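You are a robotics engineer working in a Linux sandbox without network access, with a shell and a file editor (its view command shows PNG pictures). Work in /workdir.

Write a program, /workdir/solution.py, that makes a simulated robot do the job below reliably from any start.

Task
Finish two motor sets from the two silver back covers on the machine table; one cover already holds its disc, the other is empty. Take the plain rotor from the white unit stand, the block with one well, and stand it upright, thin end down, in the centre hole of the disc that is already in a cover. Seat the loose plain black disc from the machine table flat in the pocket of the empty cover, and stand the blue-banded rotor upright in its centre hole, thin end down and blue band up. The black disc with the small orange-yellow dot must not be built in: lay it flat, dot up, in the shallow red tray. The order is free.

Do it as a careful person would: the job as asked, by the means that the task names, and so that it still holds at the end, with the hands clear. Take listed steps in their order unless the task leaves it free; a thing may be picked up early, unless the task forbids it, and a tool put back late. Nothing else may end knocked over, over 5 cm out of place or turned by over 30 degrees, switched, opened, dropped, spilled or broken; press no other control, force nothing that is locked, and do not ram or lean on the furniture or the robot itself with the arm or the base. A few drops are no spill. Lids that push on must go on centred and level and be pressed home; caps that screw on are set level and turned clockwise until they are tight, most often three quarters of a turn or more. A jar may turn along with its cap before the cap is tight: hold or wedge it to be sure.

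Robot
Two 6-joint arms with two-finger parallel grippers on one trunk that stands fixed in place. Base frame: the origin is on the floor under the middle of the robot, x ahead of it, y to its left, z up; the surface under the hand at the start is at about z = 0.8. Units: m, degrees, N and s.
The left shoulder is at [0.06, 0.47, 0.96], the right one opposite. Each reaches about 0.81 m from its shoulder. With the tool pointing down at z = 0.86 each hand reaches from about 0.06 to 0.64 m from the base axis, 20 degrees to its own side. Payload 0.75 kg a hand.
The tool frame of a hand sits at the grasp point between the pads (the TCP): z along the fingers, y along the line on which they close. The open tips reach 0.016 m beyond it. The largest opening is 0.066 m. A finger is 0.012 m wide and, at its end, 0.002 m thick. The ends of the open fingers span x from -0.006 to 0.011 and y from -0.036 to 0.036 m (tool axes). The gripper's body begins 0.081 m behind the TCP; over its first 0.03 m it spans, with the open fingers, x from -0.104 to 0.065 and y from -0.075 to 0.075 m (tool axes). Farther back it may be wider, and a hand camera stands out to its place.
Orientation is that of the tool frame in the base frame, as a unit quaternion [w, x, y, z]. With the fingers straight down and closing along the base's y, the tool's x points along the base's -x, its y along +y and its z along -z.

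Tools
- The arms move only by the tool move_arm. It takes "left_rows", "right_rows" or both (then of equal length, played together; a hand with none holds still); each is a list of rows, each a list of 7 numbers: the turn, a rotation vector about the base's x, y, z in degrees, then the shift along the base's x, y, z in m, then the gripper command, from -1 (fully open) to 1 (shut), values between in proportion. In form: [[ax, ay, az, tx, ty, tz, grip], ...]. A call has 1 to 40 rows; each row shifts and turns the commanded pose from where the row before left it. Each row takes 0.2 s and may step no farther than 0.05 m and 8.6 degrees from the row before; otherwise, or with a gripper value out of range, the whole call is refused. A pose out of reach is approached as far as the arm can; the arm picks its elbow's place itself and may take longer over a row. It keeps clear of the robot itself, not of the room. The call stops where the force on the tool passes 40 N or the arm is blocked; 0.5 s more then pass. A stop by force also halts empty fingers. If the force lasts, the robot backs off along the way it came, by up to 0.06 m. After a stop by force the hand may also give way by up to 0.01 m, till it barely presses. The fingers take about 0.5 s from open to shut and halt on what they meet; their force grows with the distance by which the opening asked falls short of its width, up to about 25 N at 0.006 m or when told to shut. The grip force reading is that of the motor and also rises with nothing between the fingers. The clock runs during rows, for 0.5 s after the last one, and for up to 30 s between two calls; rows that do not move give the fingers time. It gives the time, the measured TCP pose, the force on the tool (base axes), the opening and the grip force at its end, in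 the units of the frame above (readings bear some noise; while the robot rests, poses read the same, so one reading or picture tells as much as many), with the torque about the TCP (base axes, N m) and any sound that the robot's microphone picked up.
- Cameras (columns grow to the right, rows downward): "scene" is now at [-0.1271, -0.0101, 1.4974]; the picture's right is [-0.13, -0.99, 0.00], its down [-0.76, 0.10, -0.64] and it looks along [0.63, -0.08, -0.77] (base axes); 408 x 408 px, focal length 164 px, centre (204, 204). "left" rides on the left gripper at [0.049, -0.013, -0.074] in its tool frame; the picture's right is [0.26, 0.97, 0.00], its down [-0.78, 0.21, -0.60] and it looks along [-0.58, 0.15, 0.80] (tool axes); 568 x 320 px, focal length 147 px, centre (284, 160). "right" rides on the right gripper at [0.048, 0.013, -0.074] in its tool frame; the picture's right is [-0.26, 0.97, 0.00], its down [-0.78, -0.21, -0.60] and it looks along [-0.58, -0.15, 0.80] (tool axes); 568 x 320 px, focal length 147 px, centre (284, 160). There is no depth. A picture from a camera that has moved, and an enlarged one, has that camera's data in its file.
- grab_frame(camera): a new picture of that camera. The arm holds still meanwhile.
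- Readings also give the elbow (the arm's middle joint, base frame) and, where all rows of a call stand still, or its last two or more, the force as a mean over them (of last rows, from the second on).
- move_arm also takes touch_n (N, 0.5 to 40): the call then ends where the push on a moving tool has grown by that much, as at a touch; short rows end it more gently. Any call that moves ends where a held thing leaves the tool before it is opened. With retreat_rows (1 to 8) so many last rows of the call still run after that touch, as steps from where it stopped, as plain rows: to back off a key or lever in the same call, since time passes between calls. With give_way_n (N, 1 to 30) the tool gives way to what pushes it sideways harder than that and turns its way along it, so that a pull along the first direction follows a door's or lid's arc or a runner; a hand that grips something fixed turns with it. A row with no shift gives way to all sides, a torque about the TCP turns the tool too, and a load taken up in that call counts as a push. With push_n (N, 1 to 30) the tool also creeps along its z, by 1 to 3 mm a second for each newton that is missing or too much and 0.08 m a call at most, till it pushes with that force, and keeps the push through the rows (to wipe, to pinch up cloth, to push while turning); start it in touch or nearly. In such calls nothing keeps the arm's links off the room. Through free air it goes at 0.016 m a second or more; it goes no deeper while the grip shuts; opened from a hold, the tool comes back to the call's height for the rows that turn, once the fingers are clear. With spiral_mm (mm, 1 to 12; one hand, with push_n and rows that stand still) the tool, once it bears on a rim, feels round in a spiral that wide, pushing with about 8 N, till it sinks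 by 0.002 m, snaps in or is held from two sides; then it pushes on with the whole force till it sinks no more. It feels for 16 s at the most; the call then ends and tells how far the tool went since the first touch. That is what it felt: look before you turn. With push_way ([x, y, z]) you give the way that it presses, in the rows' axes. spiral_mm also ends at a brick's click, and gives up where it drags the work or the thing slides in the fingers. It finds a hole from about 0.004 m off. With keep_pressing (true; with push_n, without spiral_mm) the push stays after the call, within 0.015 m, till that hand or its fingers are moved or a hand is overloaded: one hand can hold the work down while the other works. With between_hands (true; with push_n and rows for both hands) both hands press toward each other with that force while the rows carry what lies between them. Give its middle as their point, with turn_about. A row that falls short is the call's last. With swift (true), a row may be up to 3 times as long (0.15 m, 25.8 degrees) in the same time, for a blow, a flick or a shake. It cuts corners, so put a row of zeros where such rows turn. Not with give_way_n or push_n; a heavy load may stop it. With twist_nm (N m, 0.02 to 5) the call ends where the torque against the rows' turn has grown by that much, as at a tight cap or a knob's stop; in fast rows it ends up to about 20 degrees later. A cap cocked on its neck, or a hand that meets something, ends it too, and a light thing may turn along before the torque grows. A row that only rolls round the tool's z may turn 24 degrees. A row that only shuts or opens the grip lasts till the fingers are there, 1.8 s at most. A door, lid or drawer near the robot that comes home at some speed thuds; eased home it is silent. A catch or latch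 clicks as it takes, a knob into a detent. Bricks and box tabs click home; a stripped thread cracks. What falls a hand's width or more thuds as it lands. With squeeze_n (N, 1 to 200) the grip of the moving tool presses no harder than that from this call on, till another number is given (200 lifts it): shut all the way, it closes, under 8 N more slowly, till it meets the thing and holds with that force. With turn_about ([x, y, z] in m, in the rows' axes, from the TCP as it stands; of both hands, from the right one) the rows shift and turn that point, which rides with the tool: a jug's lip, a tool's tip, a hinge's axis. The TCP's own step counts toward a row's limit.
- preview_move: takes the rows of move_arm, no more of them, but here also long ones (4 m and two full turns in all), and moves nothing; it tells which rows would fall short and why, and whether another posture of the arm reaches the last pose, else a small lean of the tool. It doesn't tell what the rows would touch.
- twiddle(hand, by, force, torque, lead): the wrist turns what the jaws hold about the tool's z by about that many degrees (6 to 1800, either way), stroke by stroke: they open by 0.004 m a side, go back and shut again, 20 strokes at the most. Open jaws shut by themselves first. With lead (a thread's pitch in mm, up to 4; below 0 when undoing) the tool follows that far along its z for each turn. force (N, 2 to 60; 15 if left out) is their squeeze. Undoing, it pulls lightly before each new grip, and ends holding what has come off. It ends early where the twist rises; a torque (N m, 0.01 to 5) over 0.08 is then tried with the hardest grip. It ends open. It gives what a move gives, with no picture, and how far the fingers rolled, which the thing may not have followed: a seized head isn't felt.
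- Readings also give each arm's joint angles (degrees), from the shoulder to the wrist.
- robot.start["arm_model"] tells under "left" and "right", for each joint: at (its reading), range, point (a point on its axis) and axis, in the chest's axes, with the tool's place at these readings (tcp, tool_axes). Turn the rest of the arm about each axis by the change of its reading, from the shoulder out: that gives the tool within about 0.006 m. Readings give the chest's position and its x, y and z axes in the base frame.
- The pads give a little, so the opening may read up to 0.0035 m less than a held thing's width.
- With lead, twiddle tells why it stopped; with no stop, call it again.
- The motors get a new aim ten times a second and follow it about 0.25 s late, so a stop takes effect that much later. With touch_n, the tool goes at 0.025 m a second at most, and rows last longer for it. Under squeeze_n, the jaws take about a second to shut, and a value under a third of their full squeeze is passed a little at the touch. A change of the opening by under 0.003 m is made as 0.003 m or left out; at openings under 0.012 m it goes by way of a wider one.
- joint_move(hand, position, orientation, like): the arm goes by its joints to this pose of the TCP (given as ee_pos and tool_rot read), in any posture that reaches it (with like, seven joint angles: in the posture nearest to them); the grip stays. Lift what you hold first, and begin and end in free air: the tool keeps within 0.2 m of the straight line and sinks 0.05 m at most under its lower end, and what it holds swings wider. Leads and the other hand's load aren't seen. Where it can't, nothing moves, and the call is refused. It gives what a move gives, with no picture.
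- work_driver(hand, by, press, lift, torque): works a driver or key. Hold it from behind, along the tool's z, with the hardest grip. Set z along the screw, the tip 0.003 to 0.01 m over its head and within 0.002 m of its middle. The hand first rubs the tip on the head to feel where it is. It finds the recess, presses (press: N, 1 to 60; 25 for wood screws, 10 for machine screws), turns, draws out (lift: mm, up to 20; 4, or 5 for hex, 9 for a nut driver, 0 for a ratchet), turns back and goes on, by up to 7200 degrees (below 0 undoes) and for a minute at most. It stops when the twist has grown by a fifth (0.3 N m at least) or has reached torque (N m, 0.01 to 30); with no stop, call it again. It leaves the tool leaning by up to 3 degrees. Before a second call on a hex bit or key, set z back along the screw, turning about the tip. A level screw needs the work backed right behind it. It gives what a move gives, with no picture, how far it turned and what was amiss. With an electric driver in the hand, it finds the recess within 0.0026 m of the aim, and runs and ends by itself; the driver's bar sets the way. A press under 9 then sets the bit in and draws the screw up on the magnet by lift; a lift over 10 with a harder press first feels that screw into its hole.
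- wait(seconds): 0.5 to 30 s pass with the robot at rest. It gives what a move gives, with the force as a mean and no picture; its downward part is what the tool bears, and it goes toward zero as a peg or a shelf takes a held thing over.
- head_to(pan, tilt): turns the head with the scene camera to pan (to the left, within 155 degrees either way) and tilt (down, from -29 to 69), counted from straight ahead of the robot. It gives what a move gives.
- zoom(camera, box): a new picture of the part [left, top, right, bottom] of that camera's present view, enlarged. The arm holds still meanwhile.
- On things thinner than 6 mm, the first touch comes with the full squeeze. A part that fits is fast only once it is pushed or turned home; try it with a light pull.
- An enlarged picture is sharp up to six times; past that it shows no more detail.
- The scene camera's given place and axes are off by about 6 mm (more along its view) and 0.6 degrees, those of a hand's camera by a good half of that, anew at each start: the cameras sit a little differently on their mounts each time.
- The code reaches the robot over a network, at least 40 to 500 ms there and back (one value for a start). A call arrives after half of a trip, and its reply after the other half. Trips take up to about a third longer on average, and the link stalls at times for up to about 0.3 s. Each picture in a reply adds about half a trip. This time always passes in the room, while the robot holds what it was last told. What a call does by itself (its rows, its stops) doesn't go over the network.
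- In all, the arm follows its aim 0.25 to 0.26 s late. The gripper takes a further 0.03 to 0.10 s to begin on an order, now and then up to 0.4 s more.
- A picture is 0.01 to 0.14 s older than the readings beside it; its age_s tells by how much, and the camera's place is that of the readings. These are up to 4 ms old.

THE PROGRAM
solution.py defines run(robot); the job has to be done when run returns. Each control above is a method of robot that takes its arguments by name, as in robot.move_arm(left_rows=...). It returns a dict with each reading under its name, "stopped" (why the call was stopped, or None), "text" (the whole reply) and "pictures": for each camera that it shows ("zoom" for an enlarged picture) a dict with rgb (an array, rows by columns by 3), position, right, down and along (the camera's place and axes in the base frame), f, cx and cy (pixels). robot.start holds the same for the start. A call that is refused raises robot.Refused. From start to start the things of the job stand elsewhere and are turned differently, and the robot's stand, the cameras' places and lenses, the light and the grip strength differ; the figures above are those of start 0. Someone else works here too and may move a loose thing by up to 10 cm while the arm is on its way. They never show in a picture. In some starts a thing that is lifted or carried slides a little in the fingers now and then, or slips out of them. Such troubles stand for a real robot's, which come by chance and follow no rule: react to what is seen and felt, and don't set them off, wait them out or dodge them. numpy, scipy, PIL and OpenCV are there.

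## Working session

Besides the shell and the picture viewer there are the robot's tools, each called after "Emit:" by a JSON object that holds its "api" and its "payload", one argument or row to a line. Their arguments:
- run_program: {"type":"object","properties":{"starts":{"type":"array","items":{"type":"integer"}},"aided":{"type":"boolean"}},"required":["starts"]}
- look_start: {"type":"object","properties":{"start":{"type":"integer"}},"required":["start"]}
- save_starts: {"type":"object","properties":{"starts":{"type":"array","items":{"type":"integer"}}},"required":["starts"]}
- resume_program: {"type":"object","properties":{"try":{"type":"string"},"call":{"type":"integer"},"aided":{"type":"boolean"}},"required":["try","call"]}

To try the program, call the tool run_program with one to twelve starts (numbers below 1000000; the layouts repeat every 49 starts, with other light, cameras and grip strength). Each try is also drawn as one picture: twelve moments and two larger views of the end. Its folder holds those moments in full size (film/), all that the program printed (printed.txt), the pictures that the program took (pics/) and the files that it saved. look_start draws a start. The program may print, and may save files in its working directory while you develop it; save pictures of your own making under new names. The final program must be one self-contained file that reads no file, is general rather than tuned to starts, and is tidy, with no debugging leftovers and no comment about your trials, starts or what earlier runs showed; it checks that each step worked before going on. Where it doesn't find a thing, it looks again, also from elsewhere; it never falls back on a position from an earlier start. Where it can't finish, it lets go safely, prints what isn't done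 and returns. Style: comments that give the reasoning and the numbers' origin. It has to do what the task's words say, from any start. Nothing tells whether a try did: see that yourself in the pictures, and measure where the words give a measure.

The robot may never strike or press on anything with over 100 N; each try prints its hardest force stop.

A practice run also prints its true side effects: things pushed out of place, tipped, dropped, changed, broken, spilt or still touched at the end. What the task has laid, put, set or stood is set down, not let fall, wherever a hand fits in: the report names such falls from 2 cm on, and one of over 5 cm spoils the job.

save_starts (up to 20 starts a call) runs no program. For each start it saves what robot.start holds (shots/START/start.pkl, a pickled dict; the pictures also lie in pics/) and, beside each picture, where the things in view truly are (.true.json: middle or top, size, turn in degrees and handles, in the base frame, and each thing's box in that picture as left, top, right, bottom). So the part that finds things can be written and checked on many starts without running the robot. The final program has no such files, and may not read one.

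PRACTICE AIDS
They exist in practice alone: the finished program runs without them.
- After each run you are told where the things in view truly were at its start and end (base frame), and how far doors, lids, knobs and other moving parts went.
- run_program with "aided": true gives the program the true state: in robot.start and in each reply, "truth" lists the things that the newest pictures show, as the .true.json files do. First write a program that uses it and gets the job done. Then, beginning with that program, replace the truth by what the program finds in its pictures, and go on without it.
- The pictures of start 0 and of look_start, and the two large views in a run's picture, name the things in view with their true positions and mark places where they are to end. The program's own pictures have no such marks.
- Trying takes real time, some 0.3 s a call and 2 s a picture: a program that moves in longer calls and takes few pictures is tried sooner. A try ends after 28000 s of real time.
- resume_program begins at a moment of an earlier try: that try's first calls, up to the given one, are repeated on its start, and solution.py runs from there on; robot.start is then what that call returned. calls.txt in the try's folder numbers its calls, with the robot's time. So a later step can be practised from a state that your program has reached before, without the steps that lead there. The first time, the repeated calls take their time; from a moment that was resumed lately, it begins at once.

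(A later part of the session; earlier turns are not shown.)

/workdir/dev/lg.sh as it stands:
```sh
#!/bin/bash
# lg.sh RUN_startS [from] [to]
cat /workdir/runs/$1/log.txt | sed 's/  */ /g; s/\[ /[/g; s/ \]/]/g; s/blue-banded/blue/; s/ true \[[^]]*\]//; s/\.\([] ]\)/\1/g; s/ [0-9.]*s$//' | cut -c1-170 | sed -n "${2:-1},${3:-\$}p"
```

```bash
cd /workdir/dev; ./lg.sh 026_start22 | tail -150
```

```text
 189.3 c125 v072 right dotted disc HELD ok f204 sup 0.71 n 64 sur 0.6 err [-1.4 4.5 0.3] tilt 0.4/1
 191.7 c126 dip miss [-0.1 0.1 5.8 0.3 -0.1] F [1 1 -3]
 193.2 c127 dip miss [-0 -1.2 7.4 0.3 0] F [9 2 0]
 194.7 c128 dip miss [-1 -2.7 10.5 0.2 0.5] F [-24 -8 -2]
 196.2 c129 jaws 66 -> 65.9
 199.6 c130 line miss [0 -2 -0.4 -0.2 0.1] F [-6 -2 -3] over -1.6
 199.6 c131 v073 right dotted disc ok f356 sup 1.00 n 104 sur 1.0 err [-0.6 4.6 0.4] tilt 0.6/0
 199.6 c131 TAKE blue rotor right lean 65
 201.7 c132 jaws 54 -> 54.0
 206.9 c133 travel right to [495.9 -248 914.7] miss [-0.4 -1.4 -0.1 -0.3 0.4 -0] q [24.3 49.7 42.7 5.8 111 25] zero [-1.3 -0.3 0.7 4.3 -0.4 -0.2]
 206.9 c133 fingers right True [-4.1 2.8 3.6 0.1 -0.1 -0]
 206.9 c134 v074 right blue rotor ok f311 sup 0.69 n 129 sur 2.4 err [-1.1 3.5 -0] tilt 90.0/90
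 206.9 c135 v075 right empty cover ok f764 sup 0.84 n 27 sur 1.0 err [-1.2 4 -0.2] tilt 0.1/0
 206.9 c135 v076 right plain disc FAIL f764 None err [-1.3 4.2 0.4] tilt 0.1/0
 210.2 c136 line miss [0.6 -0.1 0.8 0 -0.1] F [9 4 0] over -2.2
 210.2 c137 v077 right blue rotor ok f234 sup 0.67 n 126 sur 1.7 err [-1 3.1 -0] tilt 90.0/90
 213.9 c138 line miss [-1.1 0.5 0.1 0 0.1] F [0 -1 -2] over -2.1
 213.9 c139 v078 right blue rotor ok f164 sup 0.73 n 122 sur 1.6 err [-0.8 3 -0.1] tilt 90.0/90
 215.8 c140 edge miss [-0 -0.3 0.4 0 -0.2] F [-6 -2 -2]
 217.3 c141 jaws 0 -> 39.2
 217.3 c142 v079 right blue rotor HELD ok f152 sup 0.69 n 97 sur 0.8 err [-0.9 2.7 -0.2] tilt 89.9/90
 217.3 c142 taken; grip error [-0.6 0 0.1 0.7 -0.3 -0]
 217.3 c142 SET blue rotor
 221.3 c143 line miss [1.5 0.3 -0.2 -0 0.3] F [14 6 -9] over 1.1
 221.3 c144 v080 right blue rotor HELD ok f154 sup 0.62 n 88 sur 0.5 err [-0.3 3.1 -0.8] tilt 90.2/90
 224.3 c145 relieved q [25.6 54.2 49.5 -1.9 124.4 26.1] over 0.3 limit 10.7
 234.6 c146 travel right to [502.6 -139.4 918.1] miss [-2.3 5 6.2 0.7 -0.3 0.7] q [23.1 28.6 100.4 87.6 48 -121.3] zero [-1.3 -0.3 0.6 4.3 -0.2 -0.4]
 234.6 c146 PRINT the blue rotor is not in the fingers, which read 18 mm
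 236.1 c147 jaws 32 -> 32.4
 242.6 c148 travel right to [330 -440 1040] miss [0.9 -3.2 -7.3 -0.2 0.9 -0.2] q [7 -15.2 111.1 -4.4 84.9 6.2] zero [-1.3 -0.3 0.6 4.3 -0.2 -0.4]
 242.6 c148 fingers right True [-4.1 2.8 3.6 0.1 -0.1 -0]
 242.6 c148 fingers left True [-1.6 1 -6.6 -0 0.1 -0.2]
 242.6 c157 v081 scene stand ok f992 sup 0.99 n 95 sur 1.3 err [-1.3 3.2 -0.1] tilt 0.1/0
 242.6 c157 v082 scene tray ok f992 sup 1.00 n 78 sur 1.6 err [-1.7 4.2 0.2] tilt 0.5/0
 242.6 c157 v083 scene filled cover ok f992 sup 0.81 n 48 sur 0.8 err [-1.5 2.5 -0.1] tilt 0.1/0
 242.6 c157 v084 scene empty cover FAIL f992 None err [-1.3 3.9 -0.1] tilt 0.1/0
 242.6 c157 v085 scene dotted disc ok f992 sup 0.85 n 88 sur 0.9 err [-4 4.4 0.7] tilt 0.5/0
 242.6 c157 v086 scene plain rotor ok f992 sup 0.69 n 96 sur 0.8 err [-1.9 2.6 0.3] tilt 0.5/0
 242.6 c157 find empty cover Cover err [27.1 -10.5 -0] tilt 0.0/0
 242.6 c157 find plain disc SeatedDisc err [-1.6 3.6 0.5] tilt 0.1/0
 242.6 c157 find blue rotor MISSING
 242.6 c157 STOCK done [1, 1, 1, 0]
 242.6 c157 SEARCH
 263.8 c158 travel right to [420 -120 1060] miss [-0.4 -2 -1.3 -0.3 -0.2 -0.1] q [54.7 15.2 75.1 -29.6 72.4 57.9] zero [-1.3 -0.3 0.7 4.3 -0.2 -0.3]
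 263.8 c159 v087 right empty cover ok f649 sup 0.90 n 65 sur 1.8 err [-1.5 4 -0.1] tilt 0.0/0
 263.8 c159 v088 right plain disc ok f649 sup 1.00 n 40 sur 0.9 err [-1.2 4 0.4] tilt 0.1/0
 263.8 c160 v089 right stand ok f469 sup 0.98 n 64 sur 1.7 err [-1.4 3.4 -0.1] tilt 0.2/0
 263.8 c163 find blue rotor MISSING
 279.4 c164 travel right to [330 -440 1040] miss [-0.2 1.7 -0.3 0.4 0.3 0.3] q [7.7 -15.9 110.4 -3.9 85.6 6.3] zero [-1.3 -0.3 0.6 4.3 -0.2 -0.3]
 285.5 c165 travel left to [420 120 1060] miss [-0.2 1 -1.6 0.5 0.1 0.2] q [53.4 15.4 74.3 -23.5 72.5 55.5] zero [0.1 -0.1 0.7 -1.5 0.4 1.9]
 285.5 c166 v090 left stand ok f335 sup 1.00 n 80 sur 1.0 err [-0.5 2.6 -0.1] tilt 0.1/0
 285.5 c167 v091 left filled cover ok f378 sup 0.82 n 46 sur 1.8 err [-0.5 2.2 -0.1] tilt 0.1/0
 285.5 c167 v092 left built-in disc FAIL f378 None err [-0.5 2.3 0.3] tilt 0.1/0
 285.5 c167 v093 left plain rotor ok f378 sup 0.66 n 92 sur 1.9 err [-0.5 2 0.3] tilt 0.3/0
 285.5 c168 v094 left empty cover ok f804 sup 0.78 n 39 sur 1.1 err [-0.8 2.1 -0.2] tilt 0.1/0
 285.5 c168 v095 left plain disc ok f804 sup 0.93 n 37 sur 0.3 err [-0.5 2.1 0.3] tilt 0.1/0
 285.5 c171 find blue rotor MISSING
 302.2 c172 travel left to [330 440 1040] miss [-0 -1.3 1 0.1 0.2 -0.1] q [6.5 -16.2 110.2 1.5 85.5 4.4] zero [0.2 0 0.5 -1.6 0.3 2.1]
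 302.2 c172 fingers right True [-4.1 2.7 3.6 0.1 -0.1 -0]
 302.2 c172 fingers left True [-1.6 1.2 -6.6 0 0.1 -0.2]
 302.2 c181 v096 scene stand ok f992 sup 0.98 n 94 sur 1.0 err [-0.3 2.1 -0.1] tilt 0.2/0
 302.2 c181 v097 scene tray ok f992 sup 1.00 n 78 sur 1.2 err [-1.3 3 0.3] tilt 0.6/0
 302.2 c181 v098 scene filled cover ok f992 sup 0.80 n 47 sur 0.8 err [-0.5 1.6 -0] tilt 0.1/0
 302.2 c181 v099 scene empty cover ok f992 sup 0.85 n 61 sur 0.8 err [-0.9 2.2 -0.2] tilt 0.1/0
 302.2 c181 v100 scene dotted disc ok f992 sup 0.85 n 88 sur 0.3 err [-3.6 3.1 0.9] tilt 0.4/0
 302.2 c181 v101 scene plain rotor ok f992 sup 0.67 n 94 sur 0.7 err [-0.6 1.9 0.4] tilt 0.3/0
 302.2 c181 find blue rotor MISSING
 302.2 c181 STOCK done [1, 1, 1, 0]
 302.2 c181 SEARCH
 318.6 c182 travel right to [460 -240 1060] miss [0.2 -0.2 -0.4 0.2 -0 0] q [25.8 2.4 92.2 10.6 58.6 -30.1] zero [-1.4 -0.3 0.7 4.3 -0.2 -0.3]
 318.6 c183 v102 right empty cover ok f637 sup 0.86 n 62 sur 1.7 err [-0.6 2.8 -0.2] tilt 0.1/0
 318.6 c183 v103 right plain disc ok f637 sup 1.00 n 40 sur 1.3 err [-0.4 2.8 0.2] tilt 0.1/0
 318.6 c184 v104 right stand ok f873 sup 0.76 n 53 sur 1.0 err [-0.1 2.6 -0.1] tilt 0.2/0
 318.6 c185 v105 right filled cover ok f881 sup 0.71 n 41 sur 0.8 err [-0 2.3 -0] tilt 0.1/0
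 318.6 c185 v106 right built-in disc ok f881 sup 0.92 n 23 sur 2.0 err [0 2.2 0.2] tilt 0.1/0
 318.6 c185 v107 right plain rotor FAIL f881 sup 0.46 n 27 sur 1.0 err [-0.1 2.5 0.3] tilt 0.3/0
 318.6 c188 find blue rotor MISSING
 329.7 c189 travel right to [330 -440 1040] miss [2.7 0.1 -0.8 -0.3 0.2 -0.2] q [7.9 -15.4 110.1 -4.5 85.5 6.9] zero [-1.4 -0.3 0.5 4.3 -0.2 -0.3]
 333.0 c190 travel left to [460 240 1060] miss [0.4 1.4 -1.8 -0 0.5 -0.1] q [24.1 2.2 92.1 16.5 58.7 -32.6] zero [0.1 0.1 0.5 -1.6 0.3 2.1]
 333.0 c191 v108 left filled cover ok f506 sup 0.94 n 16 sur 0.2 err [-0.1 2.3 -0.1] tilt 0.1/0
 333.0 c191 v109 left built-in disc FAIL f506 None err [-0 2.2 0.2] tilt 0.1/0
 333.0 c191 v110 left plain rotor ok f506 sup 0.87 n 94 sur 2.5 err [0.4 2.6 0.3] tilt 0.3/0
 333.0 c192 v111 left stand ok f528 sup 0.99 n 91 sur 1.8 err [0.1 2.6 0] tilt 0.2/0
 333.0 c195 find blue rotor MISSING
 346.2 c196 travel left to [330 440 1040] miss [0.9 -0.4 0.8 -0.2 -0.3 -0.2] q [6.1 -16.4 110.5 1.8 84.9 3.8] zero [0.1 0.1 0.5 -1.6 0.3 2.1]
 346.2 c196 fingers right True [-4.1 2.8 3.5 0.1 -0.1 -0]
 346.2 c196 fingers left True [-1.6 1.2 -6.6 0 0.1 -0.2]
 346.2 c205 v112 scene stand ok f992 sup 0.98 n 94 sur 0.9 err [0.4 2.6 -0] tilt 0.2/0
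 346.2 c205 v113 scene tray ok f992 sup 1.00 n 78 sur 1.1 err [-0.9 3.5 0.3] tilt 0.6/0
 346.2 c205 v114 scene filled cover ok f992 sup 0.78 n 46 sur 0.6 err [0.5 2.3 -0.1] tilt 0.1/0
 346.2 c205 v115 scene empty cover ok f992 sup 0.85 n 61 sur 0.7 err [-0.2 2.7 -0.3] tilt 0.1/0
 346.2 c205 v116 scene dotted disc ok f992 sup 0.85 n 88 sur 0.2 err [-3.4 3.7 1.1] tilt 0.3/0
 346.2 c205 v117 scene plain rotor ok f992 sup 0.71 n 99 sur 0.6 err [0.5 2.6 0.2] tilt 0.3/0
 346.2 c205 find blue rotor MISSING
 346.2 c205 STOCK done [1, 1, 1, 0]
 346.2 c205 SEARCH
 365.6 c206 travel right to [420 -120 1060] miss [-0.2 -0.6 -1.4 -0.1 -0.1 0.3] q [54.8 15.2 75.1 -29.2 72.2 57.4] zero [-1.4 -0.3 0.5 4.3 -0.2 -0.3]
 365.6 c207 v118 right empty cover ok f663 sup 0.90 n 65 sur 1.2 err [-0.1 2.9 -0.3] tilt 0.1/0
 365.6 c207 v119 right plain disc ok f663 sup 1.00 n 40 sur 1.1 err [0.2 2.9 0.2] tilt 0.1/0
 365.6 c208 v120 right stand ok f461 sup 1.00 n 69 sur 1.6 err [0.3 2.8 0] tilt 0.2/0
 365.6 c211 find blue rotor MISSING
 383.0 c212 travel right to [330 -440 1040] miss [-0.7 1 0.5 -0.1 -0.1 0.1] q [8 -16.3 110.7 -4.4 85.4 6.7] zero [-1.4 -0.2 0.5 4.3 -0.2 -0.3]
 389.1 c213 travel left to [420 120 1060] miss [2.4 1.4 -0.1 0.2 -0.1 0.3] q [53 15.3 74.3 -23.4 72.3 55.1] zero [0.1 0.1 0.5 -1.6 0.3 2.1]
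 389.1 c214 v121 left stand ok f386 sup 1.00 n 78 sur 0.6 err [0.4 2.8 -0] tilt 0.2/0
 389.1 c215 v122 left filled cover ok f375 sup 0.84 n 48 sur 1.6 err [0.5 2.6 -0.1] tilt 0.2/0
 389.1 c215 v123 left built-in disc FAIL f375 None err [0.6 2.5 0.1] tilt 0.2/0
 389.1 c215 v124 left plain rotor ok f375 sup 0.66 n 92 sur 1.1 err [0.7 2.7 0.3] tilt 0.3/0
 389.1 c216 v125 left empty cover ok f862 sup 0.77 n 37 sur 0.7 err [0.2 2.3 -0.4] tilt 0.1/0
 389.1 c216 v126 left plain disc ok f862 sup 0.95 n 38 sur 0.4 err [0.4 2.3 0.1] tilt 0.1/0
 389.1 c219 find blue rotor MISSING
 406.3 c220 travel left to [330 440 1040] miss [-1.6 -0.9 0.1 -0.1 0.3 0.2] q [6.3 -16.5 110.7 1.8 85.4 4.5] zero [0.1 0.1 0.5 -1.6 0.2 2.1]
 406.3 c220 fingers right True [-4.1 2.8 3.5 0.1 -0.1 -0]
 406.3 c220 fingers left True [-1.5 1.2 -6.6 0 0 -0.2]
 406.3 c229 v127 scene stand ok f992 sup 0.98 n 94 sur 0.7 err [0.5 2.6 0] tilt 0.2/0
 406.3 c229 v128 scene tray ok f992 sup 1.00 n 78 sur 1.0 err [-0.9 3.4 0.4] tilt 0.7/0
 406.3 c229 v129 scene filled cover ok f992 sup 0.80 n 47 sur 0.6 err [0.6 2.3 -0.1] tilt 0.2/0
 406.3 c229 v130 scene empty cover ok f992 sup 0.83 n 60 sur 0.6 err [0 2.5 -0.4] tilt 0.1/0
 406.3 c229 v131 scene dotted disc ok f992 sup 0.84 n 87 sur 0.2 err [-3.5 3.6 1.3] tilt 0.2/0
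 406.3 c229 v132 scene plain rotor ok f992 sup 0.71 n 100 sur 0.5 err [0.6 2.6 0.3] tilt 0.3/0
 406.3 c229 find blue rotor MISSING
 406.3 c229 STOCK done [1, 1, 1, 0]
 406.3 c229 SEARCH
 423.0 c230 travel right to [460 -240 1060] miss [-2.2 -1.1 0.1 0.1 0.4 0.1] q [25.9 2 92.4 10.6 59.2 -30.1] zero [-1.4 -0.2 0.5 4.3 -0.2 -0.3]
 423.0 c231 v133 right empty cover ok f658 sup 0.89 n 64 sur 1.3 err [0.2 2.8 -0.4] tilt 0.1/0
 423.0 c231 v134 right plain disc ok f658 sup 1.00 n 40 sur 1.2 err [0.4 2.8 0.1] tilt 0.1/0
 423.0 c232 v135 right stand ok f883 sup 0.76 n 52 sur 1.1 err [0.6 2.8 0] tilt 0.2/0
 423.0 c233 v136 right filled cover ok f882 sup 0.74 n 43 sur 0.6 err [0.8 2.7 -0.1] tilt 0.2/0
 423.0 c233 v137 right built-in disc ok f882 sup 0.96 n 24 sur 1.3 err [0.9 2.6 0] tilt 0.2/0
 423.0 c233 v138 right plain rotor ok f882 sup 0.52 n 28 sur 0.5 err [0.9 2.9 0.3] tilt 0.3/0
 423.0 c236 find blue rotor MISSING
 433.9 c237 travel right to [330 -440 1040] miss [1.2 0.8 -0.5 -0.1 -0 0.1] q [8 -15.9 110.6 -4.3 85.3 6.7] zero [-1.4 -0.2 0.4 4.3 -0.2 -0.3]
 437.2 c238 travel left to [460 240 1060] miss [-1 0.2 -1.4 -0 0.3 0] q [24.5 1.9 92.5 16.3 58.4 -32.2] zero [0.1 0.1 0.4 -1.6 0.3 2.1]
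 437.2 c239 v139 left filled cover ok f509 sup 1.00 n 17 sur 0.3 err [0.7 2.7 -0.1] tilt 0.2/0
 437.2 c239 v140 left built-in disc FAIL f509 None err [0.8 2.6 0] tilt 0.2/0
 437.2 c239 v141 left plain rotor ok f509 sup 0.86 n 94 sur 1.5 err [0.6 3 0.2] tilt 0.2/0
 437.2 c240 v142 left stand ok f529 sup 0.97 n 89 sur 1.7 err [0.4 2.9 0] tilt 0.2/0
 437.2 c243 find blue rotor MISSING
 450.2 c244 travel left to [330 440 1040] miss [2.5 -1.1 0.9 0.1 -0.3 -0.2] q [6.4 -16.2 110.3 1.6 84.8 4.1] zero [0.1 0.1 0.4 -1.7 0.3 2.1]
 450.2 c244 fingers right True [-4.1 2.8 3.5 0.1 -0.1 -0]
 450.2 c244 fingers left True [-1.6 1.2 -6.7 0 0.1 -0.2]
 450.2 c253 v143 scene stand ok f992 sup 0.98 n 94 sur 0.7 err [0.7 2.8 0] tilt 0.2/0
 450.2 c253 v144 scene tray ok f992 sup 1.00 n 78 sur 1.0 err [-0.8 3.7 0.4] tilt 0.8/0
 450.2 c253 v145 scene filled cover ok f992 sup 0.83 n 49 sur 0.5 err [0.8 2.7 -0.2] tilt 0.2/0
 450.2 c253 v146 scene empty cover ok f992 sup 0.85 n 61 sur 0.6 err [0.3 2.8 -0.4] tilt 0.1/0
 450.2 c253 v147 scene dotted disc ok f992 sup 0.84 n 87 sur 0.2 err [-3.5 4 1.5] tilt 0.2/0
 450.2 c253 v148 scene plain rotor ok f992 sup 0.70 n 98 sur 0.3 err [0.8 2.9 0.2] tilt 0.2/0
 450.2 c253 find blue rotor MISSING
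 450.2 c253 STOCK done [1, 1, 1, 0]
 450.2 c253 PRINT Not done: the blue rotor is not seen in place in the plain disc.
 450.2 c253 END real 769 cpu 155
```

```bash
cd /workdir/dev; cat parts/80_job.py
```

```text
# ---------------------------------------------------------------- the job

class Job:
    """Takes, carries and sets down; every step is checked with a camera before the next."""

    ATTEMPTS, ROUNDS = 10, 50       # for one thing, and in all
    # Places and headings of the left hand, mirrored for the right, that overlook half the table.
    LOOKOUTS = [((0.46, 0.24, 1.06), -50 * DEG), ((0.42, 0.12, 1.06), 0.0)]

    def __init__(self, robot):
        self.world = world = World(robot)
        self.planner, self.errors = Planner(world), (Trouble, robot.Refused)
        # What goes where, in this order: no rotor stands in the way of the first one, and the
        # pocket is filled before the dotted disc passes over it and might fall in.
        self.anchors = {world.plain_rotor: world.built_in_disc, world.plain_disc: world.empty_cover,
                        world.dotted_disc: world.tray, world.blue_rotor: world.plain_disc}
        self.attempts, self.searches, self.fallen = collections.Counter(), 0, set()

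    def has_berth(self, thing):
        """Whether the place for a thing is known and, for the blue-banded rotor, built."""
        anchor = self.anchors[thing]
        return self.is_done(anchor) if anchor in self.anchors else anchor.is_known

    def is_done(self, thing):
        anchor = self.anchors[thing]
        if not thing.is_known or thing.holder or not self.has_berth(thing):
            return False
        pose = inverse(anchor.pose) @ thing.pose
        if anchor is self.world.tray:
            return Tray.holds(pose) and tilt_of(pose) < 4 * DEG
        if is_disc(thing):
            return thing.is_seated and thing.host is anchor
        foot = apply(pose, Rotor.FOOT * UP)
        return np.hypot(*foot[:2]) < 4 * MM and foot[2] < -15 * MM and tilt_of(pose) < 6 * DEG

    def berth_of(self, thing):
        anchor = self.anchors[thing]
        if anchor is self.world.tray:
            places = apply(frame(axes=anchor.pose[:3, :3]), [(x * MM, y * MM, Tray.FLOOR + Disc.THICKNESS)
                                                             for x in (-22, 0, 22) for y in (-22, 0, 22)])
            return Berth(anchor, [frame(place, turn) for place in places for turn in HEADINGS], rise=45 * MM)
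        if is_disc(thing):      # the pocket has no room for fingers, so they come to rest on its rim
            place, touching = (Cover.TOP - RIM_BELOW_TIPS + Disc.THICKNESS) * UP, (anchor,)
            return Berth(anchor, [frame(place, turn) for turn in HEADINGS], touching)
        place, touching = -(Cover.seat[2, 3] + Rotor.FOOT) * UP, (anchor, anchor.host)
        return Berth(anchor, [frame(place, turn) for turn in HEADINGS], touching, rise=45 * MM)

    def park(self, arm):
        """Beside the work, where the head sees past the arm."""
        place = 0.33, np.sign(arm.chain.shoulder[1]) * 0.44, 1.04
        if np.linalg.norm(arm.tool[:3, 3] - place) > 0.03:
            self.planner.travel(arm, frame(place, attitude(0, 0)))

    def make_way(self, arm):
        for other in self.world.arms:
            if other is not arm:
                self.park(other)

    def take(self, thing, arm, grip, stance):
        world, part = self.world, inverse(grip)
        out = way_out(thing, thing.pose, thing.pose @ stance @ grip)

        def short_of_it(share, more=0.0):
            """The pose at which the thing would lie in a hand that is still on its way in."""
            return shifted(thing.pose, share * out + more * unit(out))

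        arm.set_jaws(opening_for(thing))
        stands = [short_of_it(1, more) @ stance @ grip for more in (0.05, 0.025, 0)]
        self.planner.travel(arm, next((tool for tool in stands if arm.joints_for(tool) is not None), stands[-1]))
        world.measure_fingers(arm)
        world.confirm(arm, thing)
        world.look_round(arm, 2, thing)
        arm.line(part, short_of_it(1))
        world.confirm(arm, thing)
        arm.settle(part, short_of_it(1), spreads((1.5, 1.5, 3), (1.5, 1.5, 4)))
        out = way_out(thing, thing.pose, arm.tool)
        arm.line(part, short_of_it(0, 2 * MM), step=5 * MM)
        world.confirm(arm, thing)
        arm.settle(part, thing.pose, spreads((1.2, 1.2, 0.8) if is_disc(thing) else 2, (1.5, 1.5, 4)))
        arm.set_jaws(0)
        # The jaws centre the thing. Its y is laid along them, as it can slide only across that.
        local = inverse(arm.tool) @ thing.pose
        across = unit(np.cross([0, 1, 0], local[:3, 2]))
        local = frame(local[:3, 3] * [1, 0, 1], np.c_[across, np.cross(local[:3, 2], across), local[:3, 2]])
        thing.put(arm.tool @ local, spreads((1, 0.5, 1), (1.5, 2, 0)), arm)
        arm.held = thing
        self.check_hold(arm)

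    def check_hold(self, arm):
        self.check_width(arm)
        self.world.confirm(arm, arm.held)

    def check_width(self, arm):
        thing = arm.held    # the pads give by up to 3.5 mm
        if abs(arm.opening - (2 * thing.shape.RADIUS - 1.5 * MM)) > 4 * MM:
            if thing is self.world.dotted_disc and thing.place[2] > TABLE_Z + 25 * MM:
                self.fallen.add(thing)      # even if it has landed in the tray, it is to be laid there
            if is_disc(thing):              # it may now hide the bearing
                self.world.empty_cover.bare_shape = Cover
            thing.lose()
            raise Trouble(f"the {thing.name} is not in the fingers, which read {arm.opening / MM:.0f} mm")

    def lift(self, arm):
        """Straight up until the load is clear. Only a rotor in a hole has to keep its own line."""
        thing = arm.held
        if is_disc(thing) or tilt_of(thing.pose) > 25 * DEG:
            way, tolerance = UP, spreads((3, 3, 0.3), (1, 1, 3))
        else:
            way, tolerance = thing.pose[:3, 2], spreads(0.1, (0.1, 0.1, 3))
        goal = shifted(thing.pose, self.planner.rise_to_clear(thing) * way)
        for _ in range(3):
            if thing.place[2] > goal[2, 3] - 7 * MM:
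                return
            arm.line(thing.local, goal, 4 * MM, tolerance)
        raise Trouble(f"the {thing.name} does not come up")

    def bring_over(self, arm, berth):
        """Carry the load to above a berth. Gives its pose there as a function of the height."""
        grip = inverse(arm.held.local)
        merit, choice = self.planner.best_choice(arm, arm.held, grip, berth)
        if merit == -np.inf:
            raise Trouble(f"the {arm.side} hand cannot set the {arm.held.name} down there")
        self.planner.travel(arm, berth.pose(choice, berth.rise) @ grip)
        return functools.partial(berth.pose, choice)

    def set_down(self, arm, berth):
        world, thing, host = self.world, arm.held, berth.anchor.host or berth.anchor

        def look():
            self.check_hold(arm)
            return world.confirm(arm, host)

        self.lift(arm)
        self.check_hold(arm)
        goal = self.bring_over(arm, berth)
        look()
        world.look_round(arm, 2, host)
        if not is_disc(thing):
            self.insert(arm, berth.anchor, goal, look)
            self.let_go(arm, host.pose @ Rotor.on_foot, spreads(0.5, (0.7, 0.7, 0)), host)
            world.confirm(arm, host)
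            if not world.look(arm, thing):
                thing.lose()
                raise Trouble(f"the {thing.name} is not seen upright in its cover")
            return
        arm.line(thing.local, goal(10 * MM))
        look()
        if host is world.tray:
            self.lower_disc(arm, goal, 4)
            self.let_go(arm, goal(0), spreads((4, 4, 1), (1, 1, 0)), host)
            world.confirm(arm, thing)
        else:
            self.lower_disc(arm, goal, 0.8)
            self.let_go(arm, host.pose @ Cover.seat, spreads((1.5, 1.5, 0), 0), host)
            self.check_seat(arm, thing)

    def lower_disc(self, arm, goal, play):
        """Centre it to within the play (mm) for where it passes a pocket's rim, and bring it to rest."""
        part = arm.held.local
        arm.settle(part, shifted(goal(2 * MM), 3.5 * MM * arm.arc(part)), spreads((play, play, 2), (1.5, 1.5, 4)), 8)
        for below in (1.5, 4, 8):
            arm.dip(part, goal(-below * MM))
            if arm.held.place[2] < goal(1.2 * MM)[2, 3]:
                break

    def check_seat(self, arm, disc):
        """A disc that has caught on the pocket's rim slopes by 10 degrees and lies 5 mm too high."""
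        world, cover = self.world, disc.host
        world.belief.loosen(disc.name, spreads((1.5, 1.5, 3), (6, 6, 0)))
        world.confirm(arm, cover)
        if not world.look(arm, disc):
            disc.lose()
            raise Trouble(f"the {disc.name} does not show in the pocket")
        if disc.local[2, 3] - Cover.seat[2, 3] < 2.5 * MM and tilt_of(disc.local) < 5 * DEG:
            disc.is_seated, cover.bare_shape = True, Cover
            disc.put(cover.pose @ Cover.seat, spreads((1.5, 1.5, 0.2), (0.1, 0.1, 0)), host=cover)
            world.look(arm, cover)

    def push_home(self, disc):
        """Look closely at a disc that lies over the pocket. If it has caught on the rim, the shut
        fingertips push its high edge toward the middle, where it drops in."""
        cover, height = disc.host, Cover.TOP + 4 * MM

        def point_at(*places):
            arm, axes = self.planner.pointer(places, (disc, cover))
            self.make_way(arm)
            self.planner.travel(arm, frame(places[0], axes) @ inverse(Gripper.POINT))
            return arm, Gripper.POINT @ frame(axes=axes.T)

        arm, _ = point_at(cover.place + 75 * MM * UP)
        self.check_seat(arm, disc)
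        if not disc.is_seated:
            high = -unit(disc.pose[:3, 2] * [1, 1, 0])
            start = (disc.place - cover.place) * [1, 1, 0] + (Disc.RADIUS + 12 * MM) * high + height * UP
            end = (Cover.POCKET - 3 * MM) * high + height * UP
            arm, tip = point_at(*(cover.place + place for place in (start + 30 * MM * UP, start, end)))
            self.world.confirm(arm, cover)
            arm.set_jaws(0)
            arm.line(tip, frame(cover.place + start))
            arm.settle(tip, frame(cover.place + start), spreads((3, 3, 1), 5))
            arm.line(tip, frame(cover.place + end), step=2 * MM)
            arm.line(tip, frame(cover.place + 75 * MM * UP))
            arm.set_jaws(opening_for(disc))
            disc.put(cover.pose @ Cover.seat, spreads((1.5, 1.5, 0), 0), host=cover)
            self.check_seat(arm, disc)

    def insert(self, arm, disc, goal, look):
        """Put the rotor's foot through the disc and on into the bearing in the pocket's floor."""
        world, rotor, cover, depth = self.world, arm.held, disc.host, Cover.seat[2, 3]

        def foot_to(height, back=0.0):
            """The foot, and its goal at a height over the disc's face, or farther back on its arc."""
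            foot = rotor.local @ Rotor.foot
            return foot, shifted(goal(depth + height) @ Rotor.foot, aside * [1, 1, 0] + back * arm.arc(foot))

        def height():
            return -arm.miss(arm.joints, *foot_to(0))[0][2]

        def look_twice():
            if not any([look(), world.look(None, cover)]):
                raise Trouble("no camera shows the hole")

        def enters(level, back):
            """Line up for a hole's mouth and dip into it; whether the foot gets past."""
            arm.settle(*foot_to(level - 0.5 * MM, back), spreads((0.6, 0.6, 1.5), (1.5, 1.5, 5)))
            for below in (4.5, 6, 9):
                arm.dip(*foot_to(level - below * MM))
                if height() < level - 2.5 * MM:
                    return True
            return False

        # The hand's camera is unsure along its line of sight, which the head sees from the side.
        # If the foot still lands on the hub, the hole is felt for along that line.
        for ahead in np.array([0, 0, 2.5, -2.5, 5, -5]) * MM:
            aside = ahead * unit(arm.tool[:3, 2] * [1, 1, 0])
            arm.line(*foot_to(6 * MM))
            look_twice()
            if enters(0, 3.5 * MM):
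                break
        else:
            raise Trouble("the rotor does not go into the disc")
        # The disc has 2 mm of play and now goes along with the foot, but the bearing is in the
        # cover's middle. After a miss, the disc shows where the foot really is.
        aside = aside + cover.place - disc.place
        for around in np.vstack([0 * UP, 1.3 * MM * circle(4), 0 * UP]):
            if enters(-Disc.THICKNESS, 4.5 * MM):
                break
            arm.line(*foot_to(-5 * MM))
            world.belief.loosen(disc.name, disc.sliding(1.5, 0))
            look_twice()
            aside = (rotor.pose @ Rotor.foot)[:3, 3] + cover.place - 2 * disc.place + around
        else:
            raise Trouble("the rotor does not go into the bearing")
        for _ in range(3):
            arm.line(*foot_to(-depth - 3 * MM), step=3 * MM, learn=False)
            if height() < -depth + 4 * MM:
                return
        raise Trouble("the rotor does not go home")

    def let_go(self, arm, pose, sigma, host=None):
        """Open and draw back; the thing should then be at this pose, give or take sigma."""
        thing, arm.held = arm.held, None
        thing.put(pose, sigma, host=host)
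        arm.set_jaws(opening_for(thing))
        arm.shift(way_out(thing, pose, arm.tool) + (30 * MM * UP if is_disc(thing) else 0), step=5 * MM)

    def put_aside(self, arm):
        """Lay what a hand holds on a free place of the table. This has to work even unseen."""
        thing, berth = arm.held, self.planner.spare_berth(arm.held)
        self.lift(arm)
        goal = self.bring_over(arm, berth)
        self.check_width(arm)
        self.world.look_round(arm, 2)
        arm.line(thing.local, goal(10 * MM))
        arm.line(thing.local, goal(-4 * MM), step=3 * MM, learn=False)
        self.let_go(arm, thing.pose, spreads(5, (2, 2, 0)))

    def withdraw(self, arm):
        """Open an empty hand and draw it back along its fingers from whatever it is near."""
        if arm.grip > 0.9:
            arm.set_jaws(min(arm.opening + 14 * MM, 66 * MM))
        if self.planner.free_room(arm, arm.joints) < 10 * MM:
            arm.shift(-52 * MM * arm.tool[:3, 2], step=5 * MM)

    def take_stock(self):
        """Clear the head's view and look at everything."""
        for arm in self.world.arms:
            self.withdraw(arm)
            self.park(arm)
            self.world.measure_fingers(arm)
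        self.world.survey()

    def search_by_hand(self):
        """Look for what the head does not find from above either half of the table."""
        self.searches += 1
        for arm in self.world.arms:
            if len(self.world.known()) < len(self.world.things):
                side = np.sign(arm.chain.shoulder[1])
                place, heading = self.LOOKOUTS[self.searches % len(self.LOOKOUTS)]
                self.planner.travel(arm, frame(np.multiply(place, (1, side, 1)), attitude(side * heading, 30 * DEG)))
                self.world.look_round(arm, 3)
                self.world.survey(arm, recheck=False)
                self.park(arm)

    def go_on_with(self, arm):
        """After trouble with a thing in the hand: find its berth again, or else lay it aside."""
        thing = arm.held
        self.check_width(arm)
        self.attempts[thing] += 1
        self.lift(arm)
        for eye in arm, None:
            if not self.has_berth(thing):
                self.world.survey(eye, recheck=False)
        if self.has_berth(thing) and self.attempts[thing] % 4 and self.attempts[thing] < self.ATTEMPTS:
            self.set_down(arm, self.berth_of(thing))
        else:
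            self.put_aside(arm)

    def move(self, thing):
        """Bring a thing to its berth, or to where the other hand reaches it."""
        self.attempts[thing] += 1
        self.fallen.discard(thing)
        if thing.in_cover and thing.host is self.anchors[thing] and np.hypot(*thing.local[:2, 3]) < Cover.POCKET:
            return self.push_home(thing)
        berth = self.berth_of(thing)
        direct = self.planner.transfer(thing, berth)
        plan = direct or self.planner.transfer(thing, self.planner.spare_berth(thing))
        if not plan:
            raise Trouble(f"no hand can take the {thing.name}")
        arm = plan[0]
        self.make_way(arm)
        self.take(thing, *plan)
        if direct:
            self.set_down(arm, berth)
        else:
            self.put_aside(arm)

    def run(self):
        """Work until a look from the head shows all done, or nothing is left to try."""
        world, in_doubt = self.world, True
        for _ in range(self.ROUNDS):
            try:
                laden = next((arm for arm in world.arms if arm.held), None)
                if laden:
                    self.go_on_with(laden)
                    continue
                if in_doubt:
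                    self.take_stock()
                ready = [thing for thing in self.anchors if thing.is_known and self.has_berth(thing)
                         and (thing in self.fallen or not self.is_done(thing)) and self.attempts[thing] < self.ATTEMPTS]
                if len(world.known()) < len(world.things) and self.searches < (1 if ready else 4):
                    self.search_by_hand()
                elif ready:
                    self.move(min(ready, key=lambda thing: self.attempts[thing] // 3))
                elif in_doubt:
                    break
                in_doubt = not ready
            except self.errors as trouble:
                print(trouble)
                in_doubt = True

    def wind_up(self):
        """Leave nothing in the hands and say what is missing. A load that cannot be laid aside
        is lowered where it is, until it meets something."""
        for arm in self.world.arms:
            if arm.held:
                with contextlib.suppress(*self.errors):
                    self.put_aside(arm)
            if arm.held:
                with contextlib.suppress(*self.errors):
                    arm.shift((TABLE_Z - arm.held.lowest) * UP, step=3 * MM, learn=False)
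                with contextlib.suppress(*self.errors):
                    self.let_go(arm, arm.held.pose, spreads(5, 5))
        for thing, anchor in self.anchors.items():
            if not self.is_done(thing):
                print(f"Not done: the {thing.name} is not seen in place in the {anchor.name}.")


def run(robot):
    job = Job(robot)
    try:
        job.run()
    finally:
        job.wind_up()
```

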